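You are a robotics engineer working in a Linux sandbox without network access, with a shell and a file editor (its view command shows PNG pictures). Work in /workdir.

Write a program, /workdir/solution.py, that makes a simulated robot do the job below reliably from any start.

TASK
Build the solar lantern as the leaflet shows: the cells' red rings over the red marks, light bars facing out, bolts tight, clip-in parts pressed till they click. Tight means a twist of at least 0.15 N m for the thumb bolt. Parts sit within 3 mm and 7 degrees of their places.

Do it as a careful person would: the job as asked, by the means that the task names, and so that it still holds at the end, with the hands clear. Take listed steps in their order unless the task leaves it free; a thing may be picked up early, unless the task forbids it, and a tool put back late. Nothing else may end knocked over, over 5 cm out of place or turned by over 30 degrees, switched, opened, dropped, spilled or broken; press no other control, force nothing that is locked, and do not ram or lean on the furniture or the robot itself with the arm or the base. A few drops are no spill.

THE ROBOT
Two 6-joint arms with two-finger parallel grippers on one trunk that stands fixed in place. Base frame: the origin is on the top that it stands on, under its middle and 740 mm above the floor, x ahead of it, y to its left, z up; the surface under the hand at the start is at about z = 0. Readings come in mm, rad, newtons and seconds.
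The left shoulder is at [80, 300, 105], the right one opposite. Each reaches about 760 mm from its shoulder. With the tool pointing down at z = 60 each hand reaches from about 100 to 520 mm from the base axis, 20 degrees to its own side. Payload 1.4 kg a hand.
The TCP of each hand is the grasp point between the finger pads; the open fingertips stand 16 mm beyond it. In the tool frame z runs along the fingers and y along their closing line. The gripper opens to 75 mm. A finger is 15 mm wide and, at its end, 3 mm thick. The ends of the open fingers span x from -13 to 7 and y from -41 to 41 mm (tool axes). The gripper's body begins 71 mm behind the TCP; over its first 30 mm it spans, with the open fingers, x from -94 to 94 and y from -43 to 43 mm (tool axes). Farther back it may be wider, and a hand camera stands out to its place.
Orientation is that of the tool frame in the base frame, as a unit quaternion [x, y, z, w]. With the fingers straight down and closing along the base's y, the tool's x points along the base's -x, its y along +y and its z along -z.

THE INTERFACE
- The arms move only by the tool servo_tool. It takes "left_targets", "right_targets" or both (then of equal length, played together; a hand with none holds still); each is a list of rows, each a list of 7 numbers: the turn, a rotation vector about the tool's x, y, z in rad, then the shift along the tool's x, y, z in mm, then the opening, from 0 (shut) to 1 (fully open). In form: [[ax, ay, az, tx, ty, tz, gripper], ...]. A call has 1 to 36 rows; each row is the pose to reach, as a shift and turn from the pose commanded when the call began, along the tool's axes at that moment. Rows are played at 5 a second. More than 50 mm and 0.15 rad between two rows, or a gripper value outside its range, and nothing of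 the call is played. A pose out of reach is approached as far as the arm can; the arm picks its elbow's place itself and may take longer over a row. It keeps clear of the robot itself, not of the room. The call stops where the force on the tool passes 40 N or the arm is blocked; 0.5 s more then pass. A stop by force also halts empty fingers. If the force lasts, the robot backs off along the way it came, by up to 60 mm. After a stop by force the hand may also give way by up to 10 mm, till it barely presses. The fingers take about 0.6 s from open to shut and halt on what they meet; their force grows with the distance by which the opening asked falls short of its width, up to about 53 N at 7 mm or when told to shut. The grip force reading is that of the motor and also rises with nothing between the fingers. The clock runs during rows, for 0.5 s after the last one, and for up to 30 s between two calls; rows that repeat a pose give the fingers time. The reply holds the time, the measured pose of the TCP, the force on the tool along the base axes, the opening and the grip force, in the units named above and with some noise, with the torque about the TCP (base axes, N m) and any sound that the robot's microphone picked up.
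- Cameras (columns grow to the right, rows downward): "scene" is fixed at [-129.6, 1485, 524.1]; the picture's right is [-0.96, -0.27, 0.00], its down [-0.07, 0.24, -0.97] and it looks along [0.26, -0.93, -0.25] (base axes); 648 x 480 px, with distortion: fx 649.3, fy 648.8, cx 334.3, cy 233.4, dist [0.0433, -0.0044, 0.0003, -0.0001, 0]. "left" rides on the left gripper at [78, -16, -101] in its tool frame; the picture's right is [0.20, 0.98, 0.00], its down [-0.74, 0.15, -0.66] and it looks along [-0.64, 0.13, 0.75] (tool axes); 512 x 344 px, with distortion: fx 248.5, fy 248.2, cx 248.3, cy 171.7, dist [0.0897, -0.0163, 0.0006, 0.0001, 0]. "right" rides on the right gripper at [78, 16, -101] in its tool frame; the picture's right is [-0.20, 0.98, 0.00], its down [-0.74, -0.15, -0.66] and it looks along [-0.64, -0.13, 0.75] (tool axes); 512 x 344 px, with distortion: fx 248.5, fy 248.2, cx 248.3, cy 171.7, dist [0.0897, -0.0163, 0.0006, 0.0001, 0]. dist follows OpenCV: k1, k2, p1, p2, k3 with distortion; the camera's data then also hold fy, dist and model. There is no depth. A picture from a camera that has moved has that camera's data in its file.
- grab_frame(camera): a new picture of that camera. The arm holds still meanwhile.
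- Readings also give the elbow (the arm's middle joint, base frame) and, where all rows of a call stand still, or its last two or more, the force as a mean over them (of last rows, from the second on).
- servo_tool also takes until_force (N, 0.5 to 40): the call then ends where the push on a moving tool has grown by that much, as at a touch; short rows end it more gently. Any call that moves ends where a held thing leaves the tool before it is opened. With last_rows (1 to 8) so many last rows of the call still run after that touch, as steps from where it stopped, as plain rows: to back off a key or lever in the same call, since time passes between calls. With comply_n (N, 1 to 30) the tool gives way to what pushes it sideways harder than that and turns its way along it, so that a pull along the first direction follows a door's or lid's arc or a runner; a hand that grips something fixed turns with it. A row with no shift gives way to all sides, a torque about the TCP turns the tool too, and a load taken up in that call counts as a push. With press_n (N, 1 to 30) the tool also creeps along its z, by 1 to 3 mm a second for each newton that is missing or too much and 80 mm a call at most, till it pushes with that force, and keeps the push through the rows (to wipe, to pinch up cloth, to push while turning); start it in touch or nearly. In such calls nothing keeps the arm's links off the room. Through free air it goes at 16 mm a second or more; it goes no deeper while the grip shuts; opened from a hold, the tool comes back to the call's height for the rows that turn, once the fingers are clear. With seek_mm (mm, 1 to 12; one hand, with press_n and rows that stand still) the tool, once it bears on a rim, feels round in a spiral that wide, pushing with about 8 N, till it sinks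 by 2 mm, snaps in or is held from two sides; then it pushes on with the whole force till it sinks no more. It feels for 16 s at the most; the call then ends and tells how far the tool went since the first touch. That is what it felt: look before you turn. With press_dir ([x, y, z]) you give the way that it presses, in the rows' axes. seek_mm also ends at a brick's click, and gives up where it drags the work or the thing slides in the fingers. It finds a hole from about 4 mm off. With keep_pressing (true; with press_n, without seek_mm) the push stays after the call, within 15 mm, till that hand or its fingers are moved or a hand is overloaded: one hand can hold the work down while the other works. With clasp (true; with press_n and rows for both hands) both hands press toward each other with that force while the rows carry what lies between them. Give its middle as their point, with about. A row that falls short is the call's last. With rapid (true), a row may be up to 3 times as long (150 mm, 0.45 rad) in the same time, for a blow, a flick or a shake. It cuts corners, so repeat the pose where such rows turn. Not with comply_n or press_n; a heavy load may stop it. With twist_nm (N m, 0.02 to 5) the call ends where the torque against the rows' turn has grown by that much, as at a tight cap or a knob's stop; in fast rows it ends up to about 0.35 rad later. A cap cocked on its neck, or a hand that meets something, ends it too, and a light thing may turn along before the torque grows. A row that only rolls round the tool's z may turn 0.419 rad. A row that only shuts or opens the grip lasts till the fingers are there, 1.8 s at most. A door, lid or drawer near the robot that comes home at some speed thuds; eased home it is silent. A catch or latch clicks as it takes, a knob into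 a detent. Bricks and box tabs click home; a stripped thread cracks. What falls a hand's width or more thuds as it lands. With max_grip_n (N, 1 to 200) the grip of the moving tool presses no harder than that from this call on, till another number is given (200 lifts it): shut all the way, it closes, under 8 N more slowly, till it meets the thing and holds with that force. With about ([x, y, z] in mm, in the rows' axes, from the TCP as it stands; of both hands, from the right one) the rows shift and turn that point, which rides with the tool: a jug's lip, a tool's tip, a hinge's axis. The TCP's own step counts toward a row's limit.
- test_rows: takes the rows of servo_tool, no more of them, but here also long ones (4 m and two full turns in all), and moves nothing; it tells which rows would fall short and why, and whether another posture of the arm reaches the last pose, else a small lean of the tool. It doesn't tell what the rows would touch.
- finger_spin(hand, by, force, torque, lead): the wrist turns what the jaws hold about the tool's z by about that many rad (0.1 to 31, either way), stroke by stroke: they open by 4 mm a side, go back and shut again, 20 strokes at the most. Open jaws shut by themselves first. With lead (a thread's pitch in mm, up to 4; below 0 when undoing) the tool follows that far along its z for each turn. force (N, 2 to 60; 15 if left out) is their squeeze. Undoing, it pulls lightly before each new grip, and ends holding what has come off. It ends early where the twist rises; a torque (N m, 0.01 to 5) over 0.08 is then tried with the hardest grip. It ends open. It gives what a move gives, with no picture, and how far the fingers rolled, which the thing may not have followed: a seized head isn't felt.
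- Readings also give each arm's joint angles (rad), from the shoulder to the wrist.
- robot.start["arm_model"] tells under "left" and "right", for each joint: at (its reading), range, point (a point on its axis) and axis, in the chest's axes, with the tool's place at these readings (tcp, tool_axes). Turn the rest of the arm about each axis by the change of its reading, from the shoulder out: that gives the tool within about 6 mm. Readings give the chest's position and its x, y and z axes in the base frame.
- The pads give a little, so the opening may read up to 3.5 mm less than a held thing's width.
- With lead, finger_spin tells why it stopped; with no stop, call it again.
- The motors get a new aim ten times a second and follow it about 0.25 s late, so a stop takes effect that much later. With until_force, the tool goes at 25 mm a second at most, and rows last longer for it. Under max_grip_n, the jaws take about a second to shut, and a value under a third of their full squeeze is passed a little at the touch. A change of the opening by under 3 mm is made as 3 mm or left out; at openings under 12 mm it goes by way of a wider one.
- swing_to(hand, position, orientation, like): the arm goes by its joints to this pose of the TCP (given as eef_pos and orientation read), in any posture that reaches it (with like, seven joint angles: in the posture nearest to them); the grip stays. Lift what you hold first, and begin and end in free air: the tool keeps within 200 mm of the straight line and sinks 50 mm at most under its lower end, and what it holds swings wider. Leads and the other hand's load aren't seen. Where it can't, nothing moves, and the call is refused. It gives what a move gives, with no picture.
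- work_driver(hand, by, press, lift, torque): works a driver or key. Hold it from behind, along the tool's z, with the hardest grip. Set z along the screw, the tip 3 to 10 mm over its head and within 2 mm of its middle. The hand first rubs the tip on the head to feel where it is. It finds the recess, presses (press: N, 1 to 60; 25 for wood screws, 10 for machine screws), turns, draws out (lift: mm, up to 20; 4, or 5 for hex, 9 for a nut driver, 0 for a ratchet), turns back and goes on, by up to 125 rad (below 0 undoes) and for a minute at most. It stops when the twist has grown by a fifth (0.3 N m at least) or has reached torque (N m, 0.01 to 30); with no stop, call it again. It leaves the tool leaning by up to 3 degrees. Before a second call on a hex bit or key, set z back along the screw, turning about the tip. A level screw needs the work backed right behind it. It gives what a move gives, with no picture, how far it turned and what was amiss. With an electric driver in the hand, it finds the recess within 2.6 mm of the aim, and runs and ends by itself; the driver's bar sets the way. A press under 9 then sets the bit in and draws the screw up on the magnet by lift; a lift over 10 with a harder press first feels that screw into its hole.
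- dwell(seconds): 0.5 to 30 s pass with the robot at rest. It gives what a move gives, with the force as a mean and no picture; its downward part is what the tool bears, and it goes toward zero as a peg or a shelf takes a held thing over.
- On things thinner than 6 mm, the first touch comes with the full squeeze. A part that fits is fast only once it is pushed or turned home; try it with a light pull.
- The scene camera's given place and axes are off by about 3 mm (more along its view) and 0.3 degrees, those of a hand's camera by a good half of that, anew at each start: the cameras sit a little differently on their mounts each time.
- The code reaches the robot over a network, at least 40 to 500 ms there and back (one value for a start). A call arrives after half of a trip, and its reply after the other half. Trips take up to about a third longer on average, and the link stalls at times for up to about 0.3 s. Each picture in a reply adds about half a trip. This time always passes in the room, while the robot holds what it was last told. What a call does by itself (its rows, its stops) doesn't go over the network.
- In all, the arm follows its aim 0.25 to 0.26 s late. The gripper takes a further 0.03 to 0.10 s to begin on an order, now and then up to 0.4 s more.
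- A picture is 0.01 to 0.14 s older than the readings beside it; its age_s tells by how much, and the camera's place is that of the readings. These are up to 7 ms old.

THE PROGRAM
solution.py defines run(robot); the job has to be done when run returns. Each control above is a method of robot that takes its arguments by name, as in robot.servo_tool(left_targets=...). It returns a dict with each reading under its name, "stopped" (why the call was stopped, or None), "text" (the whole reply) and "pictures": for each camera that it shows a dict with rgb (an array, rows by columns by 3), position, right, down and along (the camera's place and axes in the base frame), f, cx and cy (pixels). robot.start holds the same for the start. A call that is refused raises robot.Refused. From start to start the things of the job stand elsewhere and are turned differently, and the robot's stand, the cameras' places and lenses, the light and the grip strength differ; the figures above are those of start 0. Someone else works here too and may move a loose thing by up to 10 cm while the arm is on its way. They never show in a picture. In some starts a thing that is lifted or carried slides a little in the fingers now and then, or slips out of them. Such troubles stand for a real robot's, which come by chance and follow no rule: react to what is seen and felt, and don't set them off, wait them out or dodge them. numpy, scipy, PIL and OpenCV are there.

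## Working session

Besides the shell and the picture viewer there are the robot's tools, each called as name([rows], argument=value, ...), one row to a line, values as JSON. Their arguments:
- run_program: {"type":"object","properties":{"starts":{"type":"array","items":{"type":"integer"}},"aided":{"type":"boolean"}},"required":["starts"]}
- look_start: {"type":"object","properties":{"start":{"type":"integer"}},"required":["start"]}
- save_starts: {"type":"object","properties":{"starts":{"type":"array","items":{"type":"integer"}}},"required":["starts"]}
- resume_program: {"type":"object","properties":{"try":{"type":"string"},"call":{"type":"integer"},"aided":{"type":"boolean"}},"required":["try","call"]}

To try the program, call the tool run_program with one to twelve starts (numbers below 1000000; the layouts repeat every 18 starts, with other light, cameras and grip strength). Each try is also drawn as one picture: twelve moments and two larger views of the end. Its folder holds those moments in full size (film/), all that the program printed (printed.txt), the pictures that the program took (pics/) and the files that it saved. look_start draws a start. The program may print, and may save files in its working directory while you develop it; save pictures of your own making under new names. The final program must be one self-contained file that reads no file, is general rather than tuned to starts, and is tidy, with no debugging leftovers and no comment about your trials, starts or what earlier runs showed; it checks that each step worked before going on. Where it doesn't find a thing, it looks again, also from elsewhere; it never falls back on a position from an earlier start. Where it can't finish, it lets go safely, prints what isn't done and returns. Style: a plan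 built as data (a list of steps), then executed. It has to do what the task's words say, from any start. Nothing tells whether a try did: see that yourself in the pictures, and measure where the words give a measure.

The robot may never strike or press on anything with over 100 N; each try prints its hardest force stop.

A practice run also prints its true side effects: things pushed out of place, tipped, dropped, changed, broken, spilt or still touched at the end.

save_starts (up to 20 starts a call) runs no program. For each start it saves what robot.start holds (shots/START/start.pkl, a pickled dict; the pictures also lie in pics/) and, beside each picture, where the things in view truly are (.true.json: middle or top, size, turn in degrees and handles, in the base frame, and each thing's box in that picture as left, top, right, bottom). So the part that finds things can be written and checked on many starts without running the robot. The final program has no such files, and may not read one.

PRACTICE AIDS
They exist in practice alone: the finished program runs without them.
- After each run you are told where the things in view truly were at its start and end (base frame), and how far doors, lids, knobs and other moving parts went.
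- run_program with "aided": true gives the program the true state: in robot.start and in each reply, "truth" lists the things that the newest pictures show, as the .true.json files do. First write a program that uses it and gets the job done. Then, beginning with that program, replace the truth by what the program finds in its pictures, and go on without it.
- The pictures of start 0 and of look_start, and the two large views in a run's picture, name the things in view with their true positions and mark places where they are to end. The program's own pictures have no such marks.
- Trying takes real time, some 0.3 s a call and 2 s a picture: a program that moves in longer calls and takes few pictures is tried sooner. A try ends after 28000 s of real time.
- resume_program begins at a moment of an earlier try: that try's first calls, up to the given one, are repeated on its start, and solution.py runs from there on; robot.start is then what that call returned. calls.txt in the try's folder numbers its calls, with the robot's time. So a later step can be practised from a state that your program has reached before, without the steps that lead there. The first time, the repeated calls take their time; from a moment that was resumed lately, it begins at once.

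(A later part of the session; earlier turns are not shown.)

```bash
cd /workdir && cat src/10_geom.py src/20_solids.py src/30_vision.py
```

```text
import copy
import functools
import itertools
import re
from collections import namedtuple

import cv2
import numpy as np
from scipy.linalg import block_diag
from scipy.ndimage import distance_transform_edt, gaussian_filter1d, map_coordinates
from scipy.spatial import ConvexHull
from scipy.spatial.transform import Rotation

# ---------------------------------------------------------------- geometry
# Lengths are in mm. Poses are 4 x 4 matrices. Twists are (shift, turn in rad).

DEG = np.pi / 180
EX, EY, EZ = np.eye(3)


def turn(vector):
    return cv2.Rodrigues(np.asarray(vector, float))[0]


def turn_of(rotation):
    return Rotation.from_matrix(rotation).as_rotvec()


def pose(rotation=None, at=(0, 0, 0)):
    out = np.eye(4)
    if rotation is not None:
        out[:3, :3] = rotation
    out[:3, 3] = at
    return out


def shift(x=0.0, y=0.0, z=0.0):
    return pose(at=(x, y, z))


def rot_x(degrees):
    return pose(turn(EX * degrees * DEG))


def rot_y(degrees):
    return pose(turn(EY * degrees * DEG))


def rot_z(degrees):
    return pose(turn(EZ * degrees * DEG))


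def inv(m):
    return pose(m[:3, :3].T, -m[:3, :3].T @ m[:3, 3])


def apply(m, points):
    return np.asarray(points, float) @ m[:3, :3].T + m[:3, 3]


def step_of(twist):
    return pose(turn(twist[3:]), twist[:3])


def twist_of(m):
    return np.r_[m[:3, 3], turn_of(m[:3, :3])]


def adjoint(m):
    """Maps a twist in the frame m to the frame that m is given in."""
    out = np.zeros((6, 6))
    out[:3, :3] = out[3:, 3:] = m[:3, :3]
    out[:3, 3:] = np.cross(m[:3, 3], m[:3, :3].T).T
    return out


def blend(a, b, share):
    step = turn_of(a[:3, :3].T @ b[:3, :3]) * share
    return pose(a[:3, :3] @ turn(step), a[:3, 3] + share * (b[:3, 3] - a[:3, 3]))


def norm(vectors):
    return np.linalg.norm(vectors, axis=-1)


def unit(vectors):
    return vectors / np.maximum(norm(vectors), 1e-9)[..., None]


def yaw_of(m):
    return np.arctan2(m[1, 0], m[0, 0]) / DEG


def wrap(degrees):
    return (degrees + 180) % 360 - 180


# ---------------------------------------------------------------- solids

COLOURS = {
    'table': (40, 105, 100), 'finger': (58, 58, 58), 'black': (62, 58, 58), 'dark': (18, 18, 18),
    'green': (65, 165, 85), 'white': (225, 225, 225), 'brass': (190, 160, 85), 'red': (205, 55, 55),
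    'purple': (165, 105, 210), 'blue': (45, 105, 200), 'steel': (185, 187, 182), 'yellow': (215, 190, 35),
    'grey': (170, 170, 170), 'tray': (215, 215, 215), 'navy': (62, 58, 92), 'copper': (215, 120, 60),
    'amber': (215, 165, 50), 'glass': (140, 170, 168),
}
SHINY = {'steel': (0.3, 0.6, 0.58), 'glass': (0.55, 0.8, 0.78)}


class Prism:
    """A box with rounded upright edges; with the full radius it is a cylinder. Holes are prisms too."""

    def __init__(self, paint, length, width, z0, z1, radius=0.0, x=0.0, y=0.0, frame=None, holes=(), light=1.0):
        self.half = np.array([length / 2, width / 2, (z1 - z0) / 2])
        self.radius = radius
        self.frame = (np.eye(4) if frame is None else frame) @ shift(x, y, (z0 + z1) / 2)
        self.back = inv(self.frame)
        self.holes = list(holes)
        self.colour = np.array(COLOURS[paint]) * light
        self.side_light = np.array(SHINY.get(paint, (0.56, 0.58, 0.58)))

    def span(self, origin, rays):
        """Where each ray enters and leaves."""
        o, d = apply(self.back, origin), rays @ self.back[:3, :3].T
        d = np.where(np.abs(d) < 1e-9, 1e-9, d)

        def slab(axis, half):
            middle, reach = -o[axis] / d[:, axis], half / np.abs(d[:, axis])
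            return middle - reach, middle + reach

        def box(hx, hy):
            (a, b), (c, e) = slab(0, hx), slab(1, hy)
            near, far = np.maximum(a, c), np.minimum(b, e)
            return np.where(near < far, near, np.inf), np.where(near < far, far, -np.inf)

        def disc(cx, cy):
            a = d[:, 0] ** 2 + d[:, 1] ** 2
            middle = -((o[0] - cx) * d[:, 0] + (o[1] - cy) * d[:, 1]) / a
            square = middle ** 2 - ((o[0] - cx) ** 2 + (o[1] - cy) ** 2 - self.radius ** 2) / a
            reach = np.where(square > 0, np.sqrt(np.abs(square)), -np.inf)
            return middle - reach, middle + reach

        (hx, hy, hz), r = self.half, self.radius
        if r == 0:
            pieces = [box(hx, hy)]
        elif max(hx, hy) - r < 1e-6:
            pieces = [disc(0, 0)]
        else:
            pieces = [box(hx, hy - r), box(hx - r, hy)]
            pieces += [disc(a * (hx - r), b * (hy - r)) for a in (-1, 1) for b in (-1, 1)]
        near, far = slab(2, hz)
        return (np.maximum(near, np.min([p[0] for p in pieces], 0)),
                np.minimum(far, np.max([p[1] for p in pieces], 0)))

    def distance(self, points):
        over = np.abs(apply(self.back, points)) - self.half + (self.radius, self.radius, 0)
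        flat = norm(np.maximum(over[:, :2], 0)) + np.minimum(over[:, :2].max(1), 0) - self.radius
        both = np.c_[flat, over[:, 2]]
        return norm(np.maximum(both, 0)) + np.minimum(both.max(1), 0)

    def normal(self, points):
        local = apply(self.back, points)
        over = np.abs(local) - self.half + (self.radius, self.radius, 0)
        side = np.maximum(over[:, :2], 0) if self.radius else over[:, :2] >= over[:, 1::-1]
        out = np.c_[unit(side * 1.0), np.zeros(len(local))]
        out[over[:, 2] > -1e-4] = EZ
        return (out * np.sign(local)) @ self.frame[:3, :3].T

    def edge_marks(self, eye, pitch):
        """Points on the rims and upright outlines: corner shares (3), rounding normal (2), tangent (3), edge."""
        (hx, hy, hz), r = self.half, self.radius
        eye = apply(self.back, eye)
        lines = []

        def spread(length):
            count = max(1, int(length / pitch))
            return (np.arange(count) + 0.5) / count * 2 - 1

        def add(*columns):
            lines.append(np.column_stack(np.broadcast_arrays(*columns, len(lines))))

        for end in (-1, 1):
            for side in (-1, 1):
                if hx - r > 0.5:
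                    add(spread(2 * (hx - r)) * (1 - 0.5 / hx), side, end, 0, side, 1, 0, 0)
                if hy - r > 0.5:
                    add(side, spread(2 * (hy - r)) * (1 - 0.5 / hy), end, side, 0, 0, 1, 0)
        for a, b in itertools.product((-1, 1), repeat=2):
            if r == 0:
                add(a, b, spread(2 * hz), 0, 0, 0, 0, 1)
                continue
            angle = (spread(r * np.pi / 2) + 1) * np.pi / 4
            nx, ny = a * np.cos(angle), b * np.sin(angle)
            for end in (-1, 1):
                add(a, b, end, nx, ny, -ny, nx, 0)
            toward = eye[:2] - (a * (hx - r), b * (hy - r))
            for way in (-1, 1):
                angle = np.arctan2(toward[1], toward[0]) + way * np.arccos(min(1.0, r / max(norm(toward), 1e-6)))
                if np.cos(angle) * a >= 0 and np.sin(angle) * b >= 0:
                    add(a, b, spread(2 * hz), np.cos(angle), np.sin(angle), 0, 0, 1)
        return np.vstack(lines)

    def points_at(self, marks):
        local = marks[:, :3] * (self.half - (self.radius, self.radius, 0))
        local[:, :2] += marks[:, 3:5] * self.radius
        return apply(self.frame, local)

    def moved(self, place):
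        twin = copy.copy(self)
        twin.frame = place @ self.frame
        twin.back = inv(twin.frame)
        twin.holes = [hole.moved(place) for hole in self.holes]
        return twin

    def corners(self):
        signs = np.array(list(itertools.product((-1, 1), repeat=3)))
        return apply(self.frame, signs * self.half)


def rod(paint, diameter, z0, z1, **more):
    return Prism(paint, diameter, diameter, z0, z1, diameter / 2, **more)


class Hull:
    """A convex solid through given points; it only hides what lies behind it."""

    holes = ()

    def __init__(self, paint, points):
        self.points = np.array(points, float)
        self.planes = np.unique(np.round(ConvexHull(self.points).equations, 6), axis=0)
        self.colour = np.array(COLOURS[paint], float)
        self.side_light = np.full(3, 0.8)

    def span(self, origin, rays):
        slope = rays @ self.planes[:, :3].T
        cross = -(self.planes[:, :3] @ origin + self.planes[:, 3]) / np.where(np.abs(slope) < 1e-9, 1e-9, slope)
        return np.where(slope < 0, cross, -np.inf).max(1), np.where(slope >= 0, cross, np.inf).min(1)

    def distance(self, points):
        return (points @ self.planes[:, :3].T + self.planes[:, 3]).max(1)

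    def normal(self, points):
        return self.planes[(points @ self.planes[:, :3].T + self.planes[:, 3]).argmax(1), :3]

    def corners(self):
        return self.points


class Shape:
    """A rigid union of solids."""

    def __init__(self, *solids):
        self.solids = solids
        self.pieces = [piece for solid in solids for piece in (solid, *solid.holes)]
        corners = np.vstack([solid.corners() for solid in solids])
        self.low, self.high = corners.min(0), corners.max(0)
        self.middle = (self.low + self.high) / 2
        self.box = Prism('dark', *(self.high - self.low)[:2], self.low[2], self.high[2], 0, *self.middle[:2])
        self.reach = norm(self.high - self.middle)

    def cast(self, origin, rays):
        """Depth, piece and normal of the first hit of each ray."""
        depth, piece = np.full(len(rays), np.inf), np.full(len(rays), -1)
        near, far = self.box.span(origin, rays)
        inside = np.flatnonzero((near < far) & (far > 0))
        for solid in self.solids if len(inside) else ():
            near, far = solid.span(origin, rays[inside])
            met = (near < far) & (near > 0) & (near < depth[inside])
            if not met.any():
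                continue
            rows, near, far = inside[met], near[met], far[met]
            first = self.pieces.index(solid)
            which = np.full(len(rows), first)
            gaps = [hole.span(origin, rays[rows]) for hole in solid.holes]
            for number, (start, end) in 2 * list(enumerate(gaps)):
                through = (start <= near + 1e-3) & (end > near)
                near, which = np.where(through, end, near), np.where(through, first + 1 + number, which)
            hit = (near < far - 1e-3) & (near < depth[rows])
            depth[rows[hit]], piece[rows[hit]] = near[hit], which[hit]
        normal = np.zeros((len(rays), 3))
        for number in np.unique(piece[piece >= 0]):
            rows = piece == number
            face = self.pieces[number].normal(origin + rays[rows] * depth[rows, None])
            normal[rows] = -face * np.sign((face * rays[rows]).sum(1))[:, None]
        return depth, piece, normal

    def distance(self, points):
        return np.min([np.max([solid.distance(points), *[-hole.distance(points) for hole in solid.holes]], 0)
                       for solid in self.solids], 0)

    def skin(self):
        """Points along the solids' edges, about 6 mm apart."""
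        points = np.vstack([solid.points_at(solid.edge_marks(eye, 3.0)) for solid in self.solids
                            for eye in 1000 * np.eye(3)])
        points = points[self.distance(points) < 0.1]
        return points[np.unique(np.rint(points / 6), axis=0, return_index=True)[1]]

    def floor(self, rotation):
        """How far the lowest point lies under the origin when the shape is turned so."""
        points = np.vstack([solid.points_at(solid.edge_marks(1000 * EZ, 1.0)) for solid in self.solids])
        return -(points[self.distance(points) < 0.1] @ rotation[2, :3]).min()


def trace(scene, origin, rays):
    """Depth, colour and owner (-1: the bench) that rays meet in a list of (shape, pose)."""
    depth = np.where(rays[:, 2] < -1e-3, -origin[2] / np.minimum(rays[:, 2], -1e-3), 3000.0)
    colour = np.tile(np.array(COLOURS['table'], float), (len(rays), 1))
    owner = np.full(len(rays), -1)
    for number, (shape, place) in enumerate(scene):
        toward = apply(place, shape.middle) - origin
        rows = np.flatnonzero(toward @ toward - np.maximum(rays @ toward, 0) ** 2 < shape.reach ** 2)
        if not len(rows):
            continue
        found, piece, normal = shape.cast(apply(inv(place), origin), rays[rows] @ place[:3, :3])
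        hit = np.isfinite(found) & ((found < depth[rows]) | (owner[rows] < 0))
        rows, piece = rows[hit], piece[hit]
        up = np.clip(normal[hit] @ place[2, :3], -0.4, 1)[:, None]
        base = np.array([p.colour for p in shape.pieces])[piece]
        side = np.array([p.side_light for p in shape.pieces])[piece]
        depth[rows], colour[rows], owner[rows] = found[hit], base * (side + (1 - side) * up), number
    return depth, colour, owner


# ---------------------------------------------------------------- pictures and edges

TAP = 0.5
TAPS = np.arange(-4, 4.01, TAP)
BLUR = 0.8
PALETTE = ('table', 'black', 'green', 'grey', 'red', 'purple', 'blue', 'yellow', 'navy', 'glass')


def tint(rgb):
    """Colours in a space in which shade counts for little."""
    logs = np.log(rgb + 14.0)
    return np.stack([logs[..., 0] - logs[..., 1], logs[..., 2] - logs[..., 1], 0.3 * logs[..., 1]], -1)


class Picture:
    def __init__(self, data):
        self.rgb = np.asarray(data['rgb'], np.float32)
        self.size = np.array(self.rgb.shape[1::-1])
        self.focal = np.array([data['f'], data.get('fy', data['f'])])
        self.centre = np.array([data['cx'], data['cy']])
        self.dist = np.array(data.get('dist', np.zeros(5)), float)
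        self.slopes = {}
        self.hidden = np.zeros(self.rgb.shape[:2], bool)

    def project(self, points):
        """Pixels of points that are given in the camera's frame."""
        x, y = np.moveaxis(points[..., :2] / np.maximum(points[..., 2:], 1.0), -1, 0)
        k1, k2, p1, p2, _ = self.dist
        square = np.minimum(x * x + y * y, 2.5)
        gain = 1 + square * (k1 + k2 * square)
        bent = (x * gain + 2 * p1 * x * y + p2 * (square + 2 * x * x),
                y * gain + 2 * p2 * x * y + p1 * (square + 2 * y * y))
        return np.stack(bent, -1) * self.focal + self.centre

    def rays(self, pixels):
        matrix = np.diag(np.r_[self.focal, 1.0])
        matrix[:2, 2] = self.centre
        flat = cv2.undistortPoints(np.asarray(pixels, float).reshape(-1, 1, 2), matrix, self.dist)[:, 0]
        return unit(np.c_[flat, np.ones(len(flat))])

    def shows(self, pixels, margin=0):
        return ((pixels > margin) & (pixels < self.size - 1 - margin)).all(-1)

    def at(self, image, pixels):
        spots = np.clip(np.rint(pixels).astype(int), 0, self.size - 1)
        return image[spots[..., 1], spots[..., 0]]

    def silhouette(self, shape, seen, grown=0):
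        """A mask that covers each solid of a shape."""
        mask = np.zeros(self.hidden.shape, np.uint8)
        for solid in shape.solids:
            corners = apply(seen, solid.corners())
            points = np.linspace(corners[:, None], corners[None], 5).reshape(-1, 3)
            points = points[points[:, 2] > 0.4 * norm(points)]
            if len(points):
                cv2.fillConvexPoly(mask, cv2.convexHull(np.rint(self.project(points)).astype(np.int32)), 1)
        return cv2.dilate(mask, np.ones((2 * grown + 1,) * 2)) > 0

    def tints(self):
        return tint(cv2.GaussianBlur(self.rgb, (0, 0), 0.7))

    def paints(self):
        """For each pixel, the number of the nearest colour of the palette."""
        return np.argmin([norm(self.tints - tint(np.array(COLOURS[name]))) for name in PALETTE], 0)

    def slope(self, blur):
        """Colour gradients along x and y, scaled so that any clear edge has a length near 1."""
        if blur not in self.slopes:
            soft = cv2.GaussianBlur(self.rgb, (0, 0), blur)
            both = np.dstack([cv2.Sobel(soft, -1, 1, 0, scale=1 / 8), cv2.Sobel(soft, -1, 0, 1, scale=1 / 8)])
            power = (both ** 2).sum(2)
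            level = np.sqrt(cv2.GaussianBlur(power, (0, 0), 1.5 * blur) + power)
            self.slopes[blur] = both * (~self.hidden / (0.7 * level + 6.0 / blur))[..., None]
        return self.slopes[blur]


def lookup(image, pixels, way=cv2.INTER_LINEAR):
    return cv2.remap(image, pixels.astype(np.float32), None, way, borderMode=cv2.BORDER_REPLICATE)


class Outline:
    """The edges of one thing of a scene as a camera should see them, with the colours on their two sides."""

    def __init__(self, picture, camera, scene, number, spacing=2.5):
        shape, place = scene[number]
        self.picture, self.camera, self.scene = picture, camera, scene
        seen = inv(camera) @ place
        eye = inv(seen)[:3, 3]
        pitch = spacing * norm(eye - shape.middle) / picture.focal[0]
        marks = [piece.edge_marks(eye, pitch) for piece in shape.pieces]
        self.points = np.vstack([piece.points_at(m) for piece, m in zip(shape.pieces, marks)])
        tangents = np.vstack([m[:, 5:8] @ piece.frame[:3, :3].T for piece, m in zip(shape.pieces, marks)])
        self.edge = np.concatenate([100 * k + m[:, 8] for k, m in enumerate(marks)]).astype(int)
        self.marks = np.vstack(marks)
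        ahead = apply(seen, self.points)
        self.range = norm(ahead)
        self.pixels = picture.project(ahead)
        along = picture.project(ahead + 0.1 * tangents @ seen[:3, :3].T) - self.pixels
        self.normals = unit(along)[:, ::-1] * (1, -1)
        stretch = norm(along) * 10 * self.range / picture.focal[0]
        self.keep(picture.shows(self.pixels, 4) & (ahead[:, 2] > 20) & (stretch > 0.25))
        depth, colour, owner = self.across(np.array([-0.2, 0.2]))
        self.contrast = colour[:, 1] - colour[:, 0]
        gap = np.where(owner == number, np.abs(depth - self.range[:, None]), np.inf).min(1)
        self.keep((gap < self.range / 110) & (depth.min(1) > self.range - self.range / 110)
                  & (norm(self.contrast) > 14))

    def keep(self, rows):
        for name in ('points', 'edge', 'marks', 'range', 'pixels', 'normals', 'contrast', 'kernel', 'zero'):
            if hasattr(self, name):
                setattr(self, name, getattr(self, name)[rows])

    def __len__(self):
        return len(self.points)

    def across(self, offsets):
        pixels = self.pixels[:, None] + offsets[:, None] * self.normals[:, None]
        rays = self.picture.rays(pixels) @ self.camera[:3, :3].T if len(self) else np.zeros((0, 3))
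        depth, colour, owner = trace(self.scene, self.camera[:3, 3], rays)
        size = pixels.shape[:2]
        return depth.reshape(size), colour.reshape(*size, 3), owner.reshape(size)

    def agreement(self, pixels, blur):
        """How well each edge point fits the picture if it lies at pixels (trials x points x 2)."""
        wanted = (self.normals[:, :, None] * unit(self.contrast)[:, None]).reshape(-1, 6).astype(np.float32)
        slopes = self.picture.at(self.picture.slope(blur), pixels)
        return np.einsum('tpk,pk->tp', slopes, wanted) * self.picture.shows(pixels)

    def prepare(self):
        """Draws the expected colour profile across each edge point; its slope is the filter that finds it."""
        colour = self.across(np.arange(-4.125, 4.2, TAP / 2))[1]
        colour = (colour[:, ::2] + colour[:, 1::2]) / 2
        slope = gaussian_filter1d(colour, BLUR / TAP, axis=1, order=1, mode='nearest')
        self.kernel = (slope * np.exp(-0.5 * (TAPS / 1.2) ** 2)[:, None])[:, 4:-4]
        own = self.respond(slope)
        best = own[:, 1:-1].argmax(1) + 1
        self.zero = peak_at(own, best) * TAP - 2
        self.kernel = self.kernel / np.maximum(own.max(1), 1e-6)[:, None, None]
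        self.keep((np.abs(self.zero) < 0.7) & (np.sqrt(np.maximum(own.max(1), 0)) > 4))
        return self

    def respond(self, slope):
        windows = np.lib.stride_tricks.sliding_window_view(slope, self.kernel.shape[1], axis=1)
        return np.einsum('psck,pkc->ps', windows, self.kernel)

    def measure(self, pixels, reach):
        """Offset along the normal of the edge nearest to each pixel, and its strength (1: as expected)."""
        offsets = np.arange(-reach - 3, reach + 3.01, TAP)
        line = pixels[:, None] + offsets[:, None] * self.normals[:, None]
        along = (self.normals[:, ::-1] * (1, -1))[:, None]
        profile = sum(lookup(self.picture.rgb, line + k * along, cv2.INTER_CUBIC) for k in (-0.9, 0, 0.9)) / 3
        response = self.respond(np.gradient(profile, axis=1))
        places = offsets[4:-4]
        inner = response[:, 1:-1]
        crest = (inner >= response[:, :-2]) & (inner >= response[:, 2:]) & (inner > 0)
        merit = crest * np.minimum(inner, 1.0) * np.exp(-0.5 * (places[1:-1] / (0.7 * reach)) ** 2)
        best = merit.argmax(1) + 1
        strength = response[np.arange(len(best)), best] * (merit.max(1) > 0)
        return places[0] + peak_at(response, best) * TAP - self.zero, strength

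    def jacobian(self, seen):
        """Pixels of the points, and their motion along the normals for a twist of the thing in its own frame."""
        ahead = apply(seen, self.points)
        pixels = self.picture.project(ahead)
        moved = self.picture.project(ahead[:, None] + 0.01 * seen[:3, :3].T) - pixels[:, None]
        pull = np.einsum('pak,pk->pa', moved, self.normals) * 100
        return pixels, np.c_[pull, np.cross(self.points, pull)]

    def weights(self, strength):
        """Points of one edge share their bias, so a long edge counts for less than its number of points."""
        _, group, count = np.unique(self.edge, return_inverse=True, return_counts=True)
        noise = 0.12 + 9.0 / np.maximum(norm(self.contrast) * np.minimum(strength, 1.5), 1.0)
        return (strength > 0.2) / (noise ** 2 + 0.02 * count[group])


def peak_at(curves, index):
    rows = np.arange(len(curves))
    before, at, after = (curves[rows, index + k] for k in (-1, 0, 1))
    return index + np.clip(0.5 * (before - after) / np.minimum(before - 2 * at + after, -1e-9), -1, 1)




def rough_fit(outline, seen, doubt, dice):
    """Draws poses from the doubt about a thing and narrows them down to the one whose edges agree best."""
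    root = np.linalg.cholesky(doubt + 1e-10 * np.eye(6))
    rows = np.linspace(0, len(outline) - 1, min(len(outline), 110)).astype(int)
    outline.keep(rows)

    def pixels_for(draws):
        twists = draws @ root.T
        points = outline.points @ Rotation.from_rotvec(twists[:, 3:]).as_matrix().transpose(0, 2, 1)
        return outline.picture.project(apply(seen, points + twists[:, None, :3]))

    sway = np.sqrt(((pixels_for(np.eye(6)) - outline.pixels) ** 2).sum(2).mean(1).sum())
    kept, scatter, count = np.zeros((1, 6)), 1.3, int(np.clip(12 * sway ** 2, 200, 1200))
    while True:
        blur = 4.0 if sway * scatter > 12 else 2.0 if sway * scatter > 3 else 1.0
        draws = np.vstack([kept, kept[np.arange(count) % len(kept)] + scatter * dice.normal(size=(count, 6))])
        merit = outline.agreement(pixels_for(draws), blur).mean(1) - 0.004 * (draws ** 2).sum(1)
        kept, scatter, count = draws[np.argsort(-merit)[:10]], scatter * 0.4, 250
        if sway * scatter < 0.6:
            return root @ kept[0], merit.max()


Fit = namedtuple('Fit', 'place information edges count')


def fine_fit(picture, camera, scene, number, start, doubt):
    """Moves a thing until its edges lie on the picture's. The doubt is about its place in the scene."""
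    shape, expected = scene[number]
    scene, place = list(scene), start
    prior = np.linalg.inv(doubt + 1e-10 * np.eye(6))
    for reach in (3, 2):
        scene[number] = shape, place
        outline = Outline(picture, camera, scene, number)
        if len(outline) < 8 or len(outline.prepare()) < 8:
            return None
        offsets, strength = outline.measure(outline.pixels, reach)
        targets = outline.pixels + offsets[:, None] * outline.normals
        for step in range(5):
            pixels, jacobian = outline.jacobian(inv(camera) @ place)
            misses = ((targets - pixels) * outline.normals).sum(1)
            weights = outline.weights(strength) / (1 + (misses / max(0.55, reach / (step + 1.5))) ** 2) ** 2
            information = (jacobian.T * weights) @ jacobian
            pull = jacobian.T @ (weights * misses) + prior @ twist_of(inv(place) @ expected)
            place = place @ step_of(np.linalg.solve(information + prior, pull))
    pixels, jacobian = outline.jacobian(inv(camera) @ place)
    misses = ((targets - pixels) * outline.normals).sum(1)
    found = (np.abs(misses) < 0.9) & (strength > 0.25)
    return Fit(place, information, found.mean(), len(outline))


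def colour_misses(picture, camera, scene, number, pixels):
    _, colours, owners = trace(scene, camera[:3, 3], picture.rays(pixels) @ camera[:3, :3].T)
    return norm(tint(colours) - picture.at(picture.tints, pixels)), owners


def pixels_around(picture, shape, seen, most=1500):
    rows, columns = np.nonzero(picture.silhouette(shape, seen, 3))
    return np.c_[columns, rows][::max(1, len(rows) // most)]


def likeness(picture, camera, scene, number):
    """The share of the pixels on and round a thing that have the colours expected of them."""
    shape, place = scene[number]
    pixels = pixels_around(picture, shape, inv(camera) @ place)
    if len(pixels) < 10:
        return 0.0
    misses, owners = colour_misses(picture, camera, scene, number, pixels)
    good = np.exp(-(misses / 0.33) ** 2)
    inside, beside = good[owners == number], good[owners == -1]
    return (inside.mean() if len(inside) else 0.0) * (0.5 + 0.5 * (beside.mean() if len(beside) else 1.0))
```

```bash
cd /workdir && cat src/35_parts.py src/40_kinematics.py src/45_belief.py src/50_arm.py
```

```text
# ---------------------------------------------------------------- the kit

def foot_shape(marks=()):
    """The foot; marks are the x and y of its red marks."""
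    pockets = [Prism('black', 67.6, 19.1, 5.7, 20, x=CELL_X, y=y, light=0.75) for y in CELL_YS]
    pockets.append(Prism('black', 23.6, 41.6, 12.2, 20, x=38, light=0.85))
    return Shape(
        Prism('black', 140, 56, 0, 15, 12.2, holes=pockets),
        *[rod('brass', 11, 15, 20, x=x, holes=[rod('dark', 6, 10, 25, x=x)]) for x in BOLT_XS],
        *[Prism('steel', 1, 8, 5.7, 15.2, x=CELL_X + end, y=y) for y in CELL_YS for end in (-33.5, 33.5)],
        *[Prism('red', 13.5, 16.3, 1, 5.9, x=x, y=y) for x, y in marks])


def deck_shape():
    holes = [Prism('grey', 5.8, 13.4, 13.5, 30, x=-38, light=0.4), rod('dark', 7.4, -1, 30, x=38)]
    holes += [rod('green', 5.8, -1, 30, x=x, light=0.25) for x in BOLT_XS]
    return Shape(
        Prism('green', 140, 56, 0, 20.4, 12.4, holes=holes),
        rod('white', 42.3, 20.4, 24.7), Prism('brass', 9.7, 9.7, 24.7, 39),
        *[rod('green', 19, 20.4, 28.1, x=x, holes=[rod('green', 14.6, 10, 40, x=x, light=0.6)]) for x in BOLT_XS])


def core_shape():
    slots = [Prism('steel', 18.4, 5.6, 0, 38, y=11.9, frame=rot_z(side),
                   holes=[Prism('steel', 15.1, 3.9, 2, 39, y=11.05, frame=rot_z(side), light=0.7),
                          Prism('steel', 8.7, 6, 2, 39, y=15, frame=rot_z(side), light=0.7)])
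             for side in range(0, 360, 90)]
    return Shape(Prism('steel', 18.3, 18.3, 0, 38, holes=[Prism('dark', 10.3, 10.3, -1, 39, light=3)]), *slots)


def roof_shape():
    holes = [Prism('green', 67.4, 45.1, 14.4, 20, light=0.85)]
    holes += [rod('green', 7.7, -1, 20, x=x, light=0.25) for x in (-42, 42)]
    holes += [rod('green', 6, -1, 20, x=x, light=0.25) for x in BOLT_XS]
    return Shape(Prism('green', 140, 56, 0, 16, 12, holes=holes),
                 *[Prism('copper', 6.5, 8.5, 13, 14.5, x=x) for x in (-22, 22)])


def handle_shape():
    flat = rot_x(90)
    gaps = [Prism('yellow', 71.6, 50.3, -20, 20, 2, y=5.15, frame=flat), Prism('yellow', 120, 30, -30, 0)]
    return Shape(Prism('yellow', 94.4, 59.8, -6.1, 6.1, 8.2, y=9.9, frame=flat, holes=gaps),
                 *[rod('yellow', 7, -7.6, 0, x=x) for x in (-42, 42)])


def tray_shape():
    holes = [Prism('dark', 67.8, 18.7, 7, 20, x=-52.3, y=y, light=3) for y in (-44.6, -8.4)]
    holes += [rod('dark', 7.8, 3, 20, x=x, y=38.5, light=3) for x in (2.3, 86.3)]
    holes.append(Prism('dark', 6, 13.5, 3, 20, x=72.5, y=-31.8, light=3))
    return Shape(Prism('tray', 192.6, 128.5, 0, 12.6, 4, holes=holes))


CELL_X, CELL_YS, BOLT_XS = -10.2, (-11.1, 11.1), (-60, 60)
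SHAPES = {
    'foot': foot_shape(),
    'cell': Shape(rod('purple', 18.4, -32.5, 32.5, frame=rot_y(90)), rod('red', 18.5, 18.2, 27, frame=rot_y(90))),
    'board': Shape(Prism('blue', 22, 40, 0, 2), Prism('steel', 13, 13, 2, 10, light=1.15), rod('steel', 5.9, 10, 34),
                   *[Prism('black', 7, 7, 2, 3.3, x=-4 * side, y=13 * side) for side in (-1, 1)]),
    'deck': deck_shape(),
    'stopper': Shape(Prism('red', 12, 20, 5.8, 14), Prism('red', 5.6, 12.8, 0, 5.8)),
    'knob': Shape(rod('black', 15.4, 0, 15)),
    'core': core_shape(),
    'bar': Shape(Prism('steel', 12, 3, 0, 52), Prism('amber', 7.2, 0.2, 3, 48.3, y=-1.5)),
    'globe': Shape(rod('glass', 49.2, 0, 74, holes=[rod('glass', 43.4, -1, 75)])),
    'disc': Shape(rod('steel', 49, 9, 17), rod('steel', 38, 0, 9)),
    'pillar': Shape(rod('yellow', 14, 0, 88, holes=[rod('yellow', 6, -1, 90, light=0.3)])),
    'roof': roof_shape(),
    'bolt': Shape(rod('black', 21.3, 127.8, 140), rod('steel', 4.9, 0, 127.8, light=0.8)),
    'panel': Shape(Prism('navy', 66, 44, 0, 3.8)),
    'handle': handle_shape(),
    'tray': tray_shape(),
    'bar rack': Shape(Prism('grey', 170.4, 44, 0, 17.6, 3)),
    'pillar rack': Shape(Prism('grey', 192.6, 56, 0, 31.6, 3)),
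}

SEATS = {  # where the parts are kept in their holders
    'tray': [('cell', shift(-52.3, -44.8, 16.4)), ('cell', shift(-52.3, -8.6, 16.4) @ rot_z(180)),
             ('board', shift(24, -32, 20.4)), ('panel', shift(-52.3, 38.4, 20))],
    'bar rack': [('bar', shift(x, 0, 3)) for x in (-63, -21, 21, 63)],
    'pillar rack': [('pillar', shift(-75, 0, 10)), ('pillar', shift(-27, 0, 10)),
                    ('bolt', shift(24, 0, 4)), ('bolt', shift(76, 0, 4))],
}
UPRIGHT, OVER, ON_SIDE, ON_END = np.eye(4), rot_x(180), rot_x(90), rot_y(90)

# How a kind is found: its telling colour, the place and area (mm2) of that colour, in how many turns about z
# it looks the same (0: it is round), and the ways in which it can lie on the bench, the usual one first.
Looks = namedtuple('Looks', 'paint spot area turns rests')
LOOKS = {
    'deck': Looks('green', (0, 0, 15), 6500, 1, [UPRIGHT, OVER]),
    'foot': Looks('black', (0, 0, 12), 6500, 1, [UPRIGHT]),
    'roof': Looks('green', (0, 0, 12), 7000, 2, [UPRIGHT, OVER]),
    'tray': Looks('purple', (-52.3, -26.7, 18), 900, 1, [UPRIGHT]),
    'pillar rack': Looks('yellow', (-51, 0, 65), 750, 1, [UPRIGHT]),
    'bar rack': Looks('grey', (0, 0, 14), 6000, 1, [UPRIGHT]),
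    'handle': Looks('yellow', (0, 0, 26), 2000, 2, [ON_SIDE]),
    'disc': Looks('grey', (0, 0, 16), 1500, 0, [UPRIGHT, OVER]),
    'globe': Looks('glass', (0, 0, 37), 2500, 0, [UPRIGHT, ON_END]),
    'core': Looks('grey', (0, 0, 28), 350, 4, [UPRIGHT, ON_END]),
    'stopper': Looks('red', (0, 0, 8), 300, 2, [ON_END, OVER, UPRIGHT, ON_SIDE]),
    'knob': Looks('black', (0, 0, 8), 260, 0, [UPRIGHT, ON_END]),
    'cell': Looks('purple', (-7, 0, 0), 900, 1, [UPRIGHT]),
    'board': Looks('blue', (0, 0, 2), 400, 2, [UPRIGHT]),
    'bar': Looks('yellow', (0, 0, 26), 300, 1, [rot_x(-90), ON_SIDE]),
    'pillar': Looks('yellow', (0, 0, 44), 1100, 0, [ON_END, UPRIGHT]),
    'bolt': Looks('black', (0, 0, 134), 330, 0, [rot_y(86.3)]),
    'panel': Looks('navy', (0, 0, 3), 2200, 2, [UPRIGHT]),
}
# ---------------------------------------------------------------- the arms' build

JOINT_LOW = np.array([-2.583, -1.536, 0.035, -1.536, 0.035, -2.059])
JOINT_HIGH = np.array([3.019, 2.059, 3.054, 1.536, 3.107, 2.059])
JOINT_KEEP = np.array([0.1, 0.1, 0.1, 0.03, 0.25, 0.04])
UPPER_ARM, FOREARM, WRIST = 264.0, np.array([245.0, 0.0, 60.0]), 74.0
TIP = 16.5
FINGER = np.array([  # z, far x, near x, inner y, outer y
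    (TIP, -5, 6, 0, 2.6), (0, -19, 7, 0, 6.5), (-35, -52, 9.5, 0.4, 15.5), (-55, -92, 11, 0.9, 23), (-71, -92, 12, 1, 23)])


def spin(axis, angles):
    """Turns about the axis 0, 1 or 2, as an array of poses."""
    out = np.zeros(np.shape(angles) + (4, 4))
    a, b = (axis + 1) % 3, (axis + 2) % 3
    out[..., axis, axis] = out[..., 3, 3] = 1
    out[..., a, a] = out[..., b, b] = np.cos(angles)
    out[..., b, a] = np.sin(angles)
    out[..., a, b] = -out[..., b, a]
    return out


def link_poses(sign, joints):
    """The six links and the tool in the frame of the arm's stand. The sign is -1 for the left arm."""
    q = np.moveaxis(joints, -1, 0)
    steps = (shift(0, 0, 105) @ spin(2, sign * q[0]), shift(20) @ spin(1, q[1]),
             shift(0, 0, UPPER_ARM) @ spin(1, q[2] - np.pi / 2), shift(*FOREARM) @ spin(1, q[3]),
             shift(WRIST) @ spin(2, sign * (np.pi / 2 - q[4])), spin(0, sign * q[5]), shift(166.3, 0, -44) @ rot_y(90))
    return list(itertools.accumulate(steps, np.matmul))


def joint_screws(sign, joints):
    """The twist of the tool, in its own axes, for a turn of each joint."""
    *links, tool = link_poses(sign, joints)
    axes = (sign * EZ, EY, EY, EY, -sign * EZ, sign * EX)
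    return np.array([adjoint(inv(tool) @ link)[:, 3:] @ axis for link, axis in zip(links, axes)]).T


def solve_joints(sign, tools):
    """The joints for tool poses in the frame of the arm's stand; NaN where there are none."""
    wrist = tools[..., :3, :] @ (-44, 0, -166.3, 1) - (0, 0, 105)
    swivel = np.arctan2(wrist[..., 1], wrist[..., 0])
    rest = spin(2, -swivel) @ tools
    side = np.arcsin(np.clip(rest[..., 1, 2], -1, 1))
    pitch = (np.arctan2(-rest[..., 2, 2], rest[..., 0, 2]) + 2) % (2 * np.pi) - 2
    rest = spin(2, -side) @ spin(1, -pitch) @ rest
    out = norm(wrist[..., :2]) - 20 - WRIST * np.cos(pitch)
    up = wrist[..., 2] + WRIST * np.sin(pitch)
    fore = norm(FOREARM)
    cosine = (out ** 2 + up ** 2 - UPPER_ARM ** 2 - fore ** 2) / (2 * UPPER_ARM * fore)
    bend = np.arccos(np.where(np.abs(cosine) < 0.985, cosine, np.nan))
    shoulder = np.arctan2(out, up) - np.arctan2(fore * np.sin(bend), UPPER_ARM + fore * cosine)
    elbow = bend + np.arctan2(FOREARM[2], FOREARM[0])
    return np.stack([sign * swivel, shoulder, elbow, pitch - shoulder - elbow + np.pi / 2, np.pi / 2 - sign * side,
                     sign * np.arctan2(rest[..., 2, 1], rest[..., 1, 1])], -1)


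def joint_room(joints):
    """How far the joints are from the ends of their useful range, in rad."""
    return np.nan_to_num((np.minimum(joints - JOINT_LOW, JOINT_HIGH - joints) - JOINT_KEEP).min(-1), nan=-9.0)


def finger_shape():
    """The finger on the tool's +y side when shut, a little larger than it is, and the rail it runs on."""
    grown = FINGER + (0, -0.7, 0.7, -0.4, 0.7)
    grown[0, 0] += 0.7
    return [[(x, y, cut[0]) for cut in pair for x in cut[1:3] for y in cut[3:]] for pair in zip(grown, grown[1:])]


def finger_balls():
    """Balls (x, y, z, radius) that fill the finger on the tool's +y side when shut."""
    balls, z = [], TIP - 1.3
    while z > -71:
        far, near, inner, outer = (np.interp(-z, -FINGER[:, 0], FINGER[:, k]) for k in range(1, 5))
        radius = (outer - inner) / 2
        pitch = max(3.0, 1.2 * radius)
        xs = np.linspace(far + radius, near - 0.8 * radius, int((near - far) / pitch) + 1)
        balls += [(x, inner + radius, z, radius) for x in xs]
        z -= pitch
    return np.array(balls)


def hand_balls(sign, opening):
    """Balls that fill the fingers, the gripper's body and the camera, in the tool's frame."""
    finger = FINGER_BALLS + (0, opening / 2, 0, 0)
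    body = [(x, y, -86, 20) for x in (-74, -53, -31, -10) for y in (-28, 0, 28)]
    body += [(-44, 0, z, 38) for z in (-115, -140, -165)]
    body += [(x, sign * (x + 44) / 8, -116, 12) for x in (0, 18, 36, 54)] + [(84, 16 * sign, -108, 21)]
    return np.vstack([finger, finger * (1, -1, 1, 1), body])


FINGER_BALLS = finger_balls()
FINGERS = [Shape(*[Hull('finger', np.array(points) * (1, side, 1)) for points in finger_shape()]) for side in (-1, 1)]
RAIL = Shape(Prism('finger', 106, 130, -101, -66, x=-39))
LINK_BALLS = [  # link, then x, y, z and radius in its frame
    *[(0, 0, 0, z, 52) for z in (-70, -35, 0)], *[(1, 0, 0, z, 45) for z in range(45, 280, 44)],
    *[(2, x, 0, 60, 40) for x in range(40, 250, 41)], (3, 40, 0, 0, 40), (3, 74, 0, 0, 40), (3, 74, 0, 40, 36)]
# ---------------------------------------------------------------- what the robot believes

def spread_of(*values):
    """A twist's covariance from its standard deviations: x, y, z in mm, then three turns in degrees."""
    return np.diag((np.array(values) * (1, 1, 1, DEG, DEG, DEG)) ** 2)


class Belief:
    """One Kalman filter over the errors of the arms, of the cameras' mounts and of the things' places."""

    def __init__(self):
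        self.frames = []
        self.covariance = np.zeros((0, 0))

    def enrol(self, frame, covariance):
        start = len(self.covariance)
        self.frames.append(frame)
        self.covariance = block_diag(self.covariance, covariance)
        return slice(start, len(self.covariance))

    def save(self):
        return self.covariance.copy(), [dict(vars(frame)) for frame in self.frames]

    def restore(self, saved):
        self.covariance = saved[0].copy()
        for frame, state in zip(self.frames, saved[1]):
            vars(frame).update(state)

    def relation(self, frame, reference):
        """The pose of a frame as seen from another, and how its error depends on the state."""
        seen = inv(reference.pose()) @ frame.pose()
        return seen, frame.jacobian() - adjoint(inv(seen)) @ reference.jacobian()

    def doubt(self, frame, reference):
        jacobian = self.relation(frame, reference)[1]
        return jacobian @ self.covariance @ jacobian.T

    def learn(self, frame, reference, seen, information):
        """Takes in a measurement of where a frame is, as seen from another."""
        expected, jacobian = self.relation(frame, reference)
        shared = self.covariance @ jacobian.T
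        gain = shared @ np.linalg.solve(np.eye(6) + information @ jacobian @ shared, information)
        change = gain @ twist_of(inv(expected) @ seen)
        self.covariance -= gain @ shared.T
        self.covariance = (self.covariance + self.covariance.T) / 2
        for each in self.frames:
            each.nudge(change[each.slots])


class Frame:
    """A pose on top of its parent's; its error is a twist in its own axes."""

    def __init__(self, belief, parent, local, covariance):
        self.belief, self.parent, self.local = belief, parent, local
        self.slots = belief.enrol(self, covariance)

    def pose(self):
        return self.parent.pose() @ self.local if self.parent else self.local

    def own_jacobian(self):
        return np.eye(6)

    def jacobian(self):
        out = np.zeros((6, len(self.belief.covariance)))
        if self.parent:
            out += adjoint(inv(self.local)) @ self.parent.jacobian()
        out[:, self.slots] += self.own_jacobian()
        return out

    def nudge(self, change):
        self.local = self.local @ step_of(change)

    def loosen(self, covariance):
        self.belief.covariance[self.slots, self.slots] += covariance

    def fade(self, share):
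        """Keeps only this share of the link between the frame's error and all else."""
        self.belief.covariance[self.slots] *= share
        self.belief.covariance[:, self.slots] *= share

    def put(self, parent, local, covariance):
        self.parent, self.local = parent, local
        self.fade(0)
        self.loosen(covariance)

    def hang_on(self, parent):
        """From now on the frame moves with another parent; it stays where it is."""
        local, rows = self.belief.relation(self, parent)
        self.parent, self.local = parent, local
        covariance = self.belief.covariance
        covariance[self.slots] = rows @ covariance
        covariance[:, self.slots] = covariance @ rows.T


class Linkage(Frame):
    """The tool on an arm's stand. Each joint is off its reading by an offset and a sag under the hand's weight."""

    def __init__(self, belief, stand, sign):
        spread = np.array([1.5, 1.5, 1.5, 3.5, 2, 2, 0.01, 0.5, 0.5, 1.5, 1.5, 1.5]) * DEG
        super().__init__(belief, stand, np.eye(4), np.diag(spread ** 2))
        self.sign, self.errors = sign, np.zeros(12)
        self.joints = self.settled = np.zeros(6)

    def levers(self, joints):
        """The weight's lever about each joint, per 400 mm."""
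        *links, tool = link_poses(self.sign, joints)
        middle = tool[..., :3, :] @ (-40, 0, -120, 1)
        axes = ((2, self.sign), (1, 1), (1, 1), (1, 1), (2, -self.sign), (0, self.sign))
        return np.stack([way * np.cross(middle - link[..., :3, 3], link[..., :3, axis])[..., 2]
                         for link, (axis, way) in zip(links, axes)], -1) / 400

    def bend(self, joints):
        return self.errors[:6] + self.errors[6:] * self.levers(joints)

    def set(self, joints):
        self.joints = joints
        self.local = link_poses(self.sign, joints + self.bend(joints))[-1]

    def own_jacobian(self):
        screws = joint_screws(self.sign, self.joints + self.bend(self.joints))
        return np.c_[screws, screws * self.levers(self.joints)]

    def nudge(self, change):
        self.errors = self.errors + change
        self.set(self.joints)
# ---------------------------------------------------------------- driving an arm

FULL_OPENING = 75.0
DOWN = rot_y(180)
REAL_JOINTS = [0, 1, 3, 4, 5, 6]
STIFFNESS = np.array([80, 80, 80, 10, 10, 10]) * 1000.0  # N mm per rad
FRICTION_LAG = np.array([0.25, 0.55, 0.42, 0.35, 0.4, 0.3]) * DEG
WANDER = spread_of(0.7, 0.7, 0.7, 0.17, 0.17, 0.17)


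def camera_pose(data):
    left, _, right = np.linalg.svd(np.column_stack([data['right'], data['down'], data['along']]))
    return pose(left @ right, data['position'])


class Arm:
    """One arm. Its joints are springs with friction, so the aim is led past the place that is wanted."""

    def __init__(self, robot, belief, side):
        self.robot, self.side, self.sign = robot, side, -1 if side == 'left' else 1
        model = robot.start['arm_model'][side]
        self.base = shift(*model['point'][0][:2])
        self.joints = self.aim = np.array(model['at'])[REAL_JOINTS]
        sway = shift(*robot.start['chest position']) @ shift(z=-105)
        self.mount = inv(sway @ self.read_pose(self.joints)) @ camera_pose(robot.start['pictures'][side])
        self.stand = Frame(belief, None, self.base, spread_of(10, 10, 4, 0.4, 0.4, 0.01))
        self.linkage = Linkage(belief, self.stand, self.sign)
        self.hand = Frame(belief, self.linkage, np.eye(4), WANDER)
        self.camera = Frame(belief, self.hand, self.mount, spread_of(1.2, 1.2, 1.2, 0.2, 0.2, 0.2))
        self.linkage.set(self.joints)
        self.lag = np.array([FRICTION_LAG, -FRICTION_LAG])
        self.opening = self.width = FULL_OPENING
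        self.adrift = True
        self.held = None
        self.force = np.zeros(3)
        self.sounds = []

    def read_pose(self, joints):
        """The tool's pose as the robot itself reckons it."""
        return self.base @ link_poses(self.sign, joints)[-1]

    def links_at(self, joints):
        return [self.stand.local @ link for link in link_poses(self.sign, joints + self.linkage.bend(joints))]

    def pose_at(self, joints):
        return self.links_at(joints)[-1] @ self.hand.local

    def joints_for(self, tools):
        true = solve_joints(self.sign, inv(self.stand.local) @ tools @ inv(self.hand.local))
        return true - self.linkage.bend(true - self.linkage.errors[:6])

    def settle(self, joints=None):
        """Tells the belief where the arm is; the farther it went, the less is known of its local error."""
        joints = self.joints if joints is None else joints
        if joints is self.linkage.settled is self.linkage.joints:
            return
        share = np.exp(-0.5 * (norm(joints - self.linkage.settled) / 0.5) ** 2)
        self.hand.local = step_of(share * twist_of(self.hand.local))
        self.hand.fade(share)
        self.hand.loosen((1 - share ** 2) * WANDER)
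        self.linkage.settled = joints
        self.linkage.set(joints)

    def take_reading(self, reply):
        joints = np.array(reply[self.side + '_joint angles'])[REAL_JOINTS]
        told = pose(Rotation.from_quat(reply[self.side + '_orientation']).as_matrix(), reply[self.side + '_eef_pos'])
        weight = 1 / np.array([0.06, 0.06, 0.06, 0.0006, 0.0006, 0.0006])
        screws = joint_screws(self.sign, joints) * weight[:, None]
        miss = twist_of(inv(self.read_pose(joints)) @ told) * weight
        self.joints = joints + np.linalg.solve(screws.T @ screws + np.eye(6) / 0.0003 ** 2, screws.T @ miss)
        self.linkage.set(self.joints)
        self.width = reply[self.side + '_gripper_width']
        self.force = np.array(reply.get(self.side + '_mean force') or reply[self.side + '_contact_force'])
        self.sounds += [line for line in reply['text'].splitlines() if 'sound' in line or 'heard' in line]

    def play(self, aims, opening=None, **options):
        """Commands the joints through these aims, five a second. Tells whether all were played."""
        self.opening = self.opening if opening is None else float(np.clip(opening, 0, FULL_OPENING))
        rows, last = [], self.aim
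        for aim in aims:
            step = twist_of(inv(self.read_pose(last)) @ self.read_pose(aim))
            count = 1 + int(max(norm(step[:3]) / 46, norm(step[3:]) / 0.14))
            rows += list(np.linspace(last, aim, count + 1)[1:])
            last = aim
        for first in range(0, len(rows), 36):
            part = np.array(rows[first:first + 36])
            steps = [twist_of(step) for step in inv(self.read_pose(self.aim)) @ self.read_pose(part)]
            targets = [[*step[3:].tolist(), *step[:3].tolist(), self.opening / FULL_OPENING] for step in steps]
            reply = self.robot.servo_tool(**{self.side + '_targets': targets}, **options)
            self.take_reading(reply)
            self.aim = part[-1]
            if reply['stopped'] or re.search('out of reach|short of|fell short', reply['text']):
                self.aim, self.adrift = self.joints, True
                return False
        return True

    def anchor(self):
        """Makes the commanded pose known again, in free air."""
        tool = self.read_pose(self.joints)
        joints = self.joints
        try:
            self.take_reading(self.robot.swing_to(
                hand=self.side, position=tool[:3, 3].tolist(), like=np.insert(joints, 2, 0).tolist(),
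                orientation=Rotation.from_matrix(tool[:3, :3]).as_quat().tolist()))
        except self.robot.Refused:
            return
        self.aim, self.adrift = joints, False

    def led(self, path):
        """The aims that make the joints follow a path in spite of their friction."""
        aims, place, aim = [], self.joints, self.aim
        for joints in path:
            moving = np.abs(joints - place) > 0.02 * DEG
            aim = np.where(moving, joints + np.where(joints > place, *self.lag), aim)
            place = np.where(moving, joints, place)
            aims.append(aim)
        return aims

    def follow(self, path, opening=None, free=True, **options):
        """Goes through these joint readings. In free air it learns how far the joints lag."""
        travel = path[-1] - ([self.joints] + list(path))[max(0, len(path) - 4)]
        aims = self.led(path)
        done = self.play(aims + aims[-1:], opening, **options)
        if done and free:
            rows = np.array([travel > 0.5 * DEG, travel < -0.5 * DEG])
            self.lag = self.lag + 0.5 * rows * np.clip(self.aim - self.joints - self.lag, -0.5 * DEG, 0.5 * DEG)
        return done

    def joint_line(self, corners, pace=34.0):
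        """Rows along straight lines in joint space, about pace mm apart and shorter at the end."""
        path = []
        for start, end in zip(corners, corners[1:]):
            tools = self.read_pose(np.linspace(start, end, 9))
            steps = np.array([twist_of(inv(a) @ b) for a, b in zip(tools, tools[1:])])
            length = 8 * max(norm(steps[:, :3]).max(), 300 * norm(steps[:, 3:]).max())
            path += list(np.linspace(start, end, 2 + int(length / pace))[1:])
        return eased(corners[0], path)

    def straight_line(self, start, end, pace):
        """Rows along a straight line between two tool poses."""
        step = twist_of(inv(start) @ end)
        count = 1 + int(max(norm(step[:3]), 300 * norm(step[3:])) / pace)
        return list(self.joints_for(np.array([blend(start, end, (k + 1) / count) for k in range(count)])))

    def slide_to(self, tool, pace=15.0, **more):
        path = self.straight_line(self.hand.pose(), tool, pace)
        path = [joints for joints in path if joint_room(joints + 0) > -0.025]
        return bool(path) and self.follow(eased(self.joints, path), **more)


def eased(start, path):
    before = ([start] + path)[-2]
    return path[:-1] + [before + share * (path[-1] - before) for share in (0.7, 1.0)]
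```

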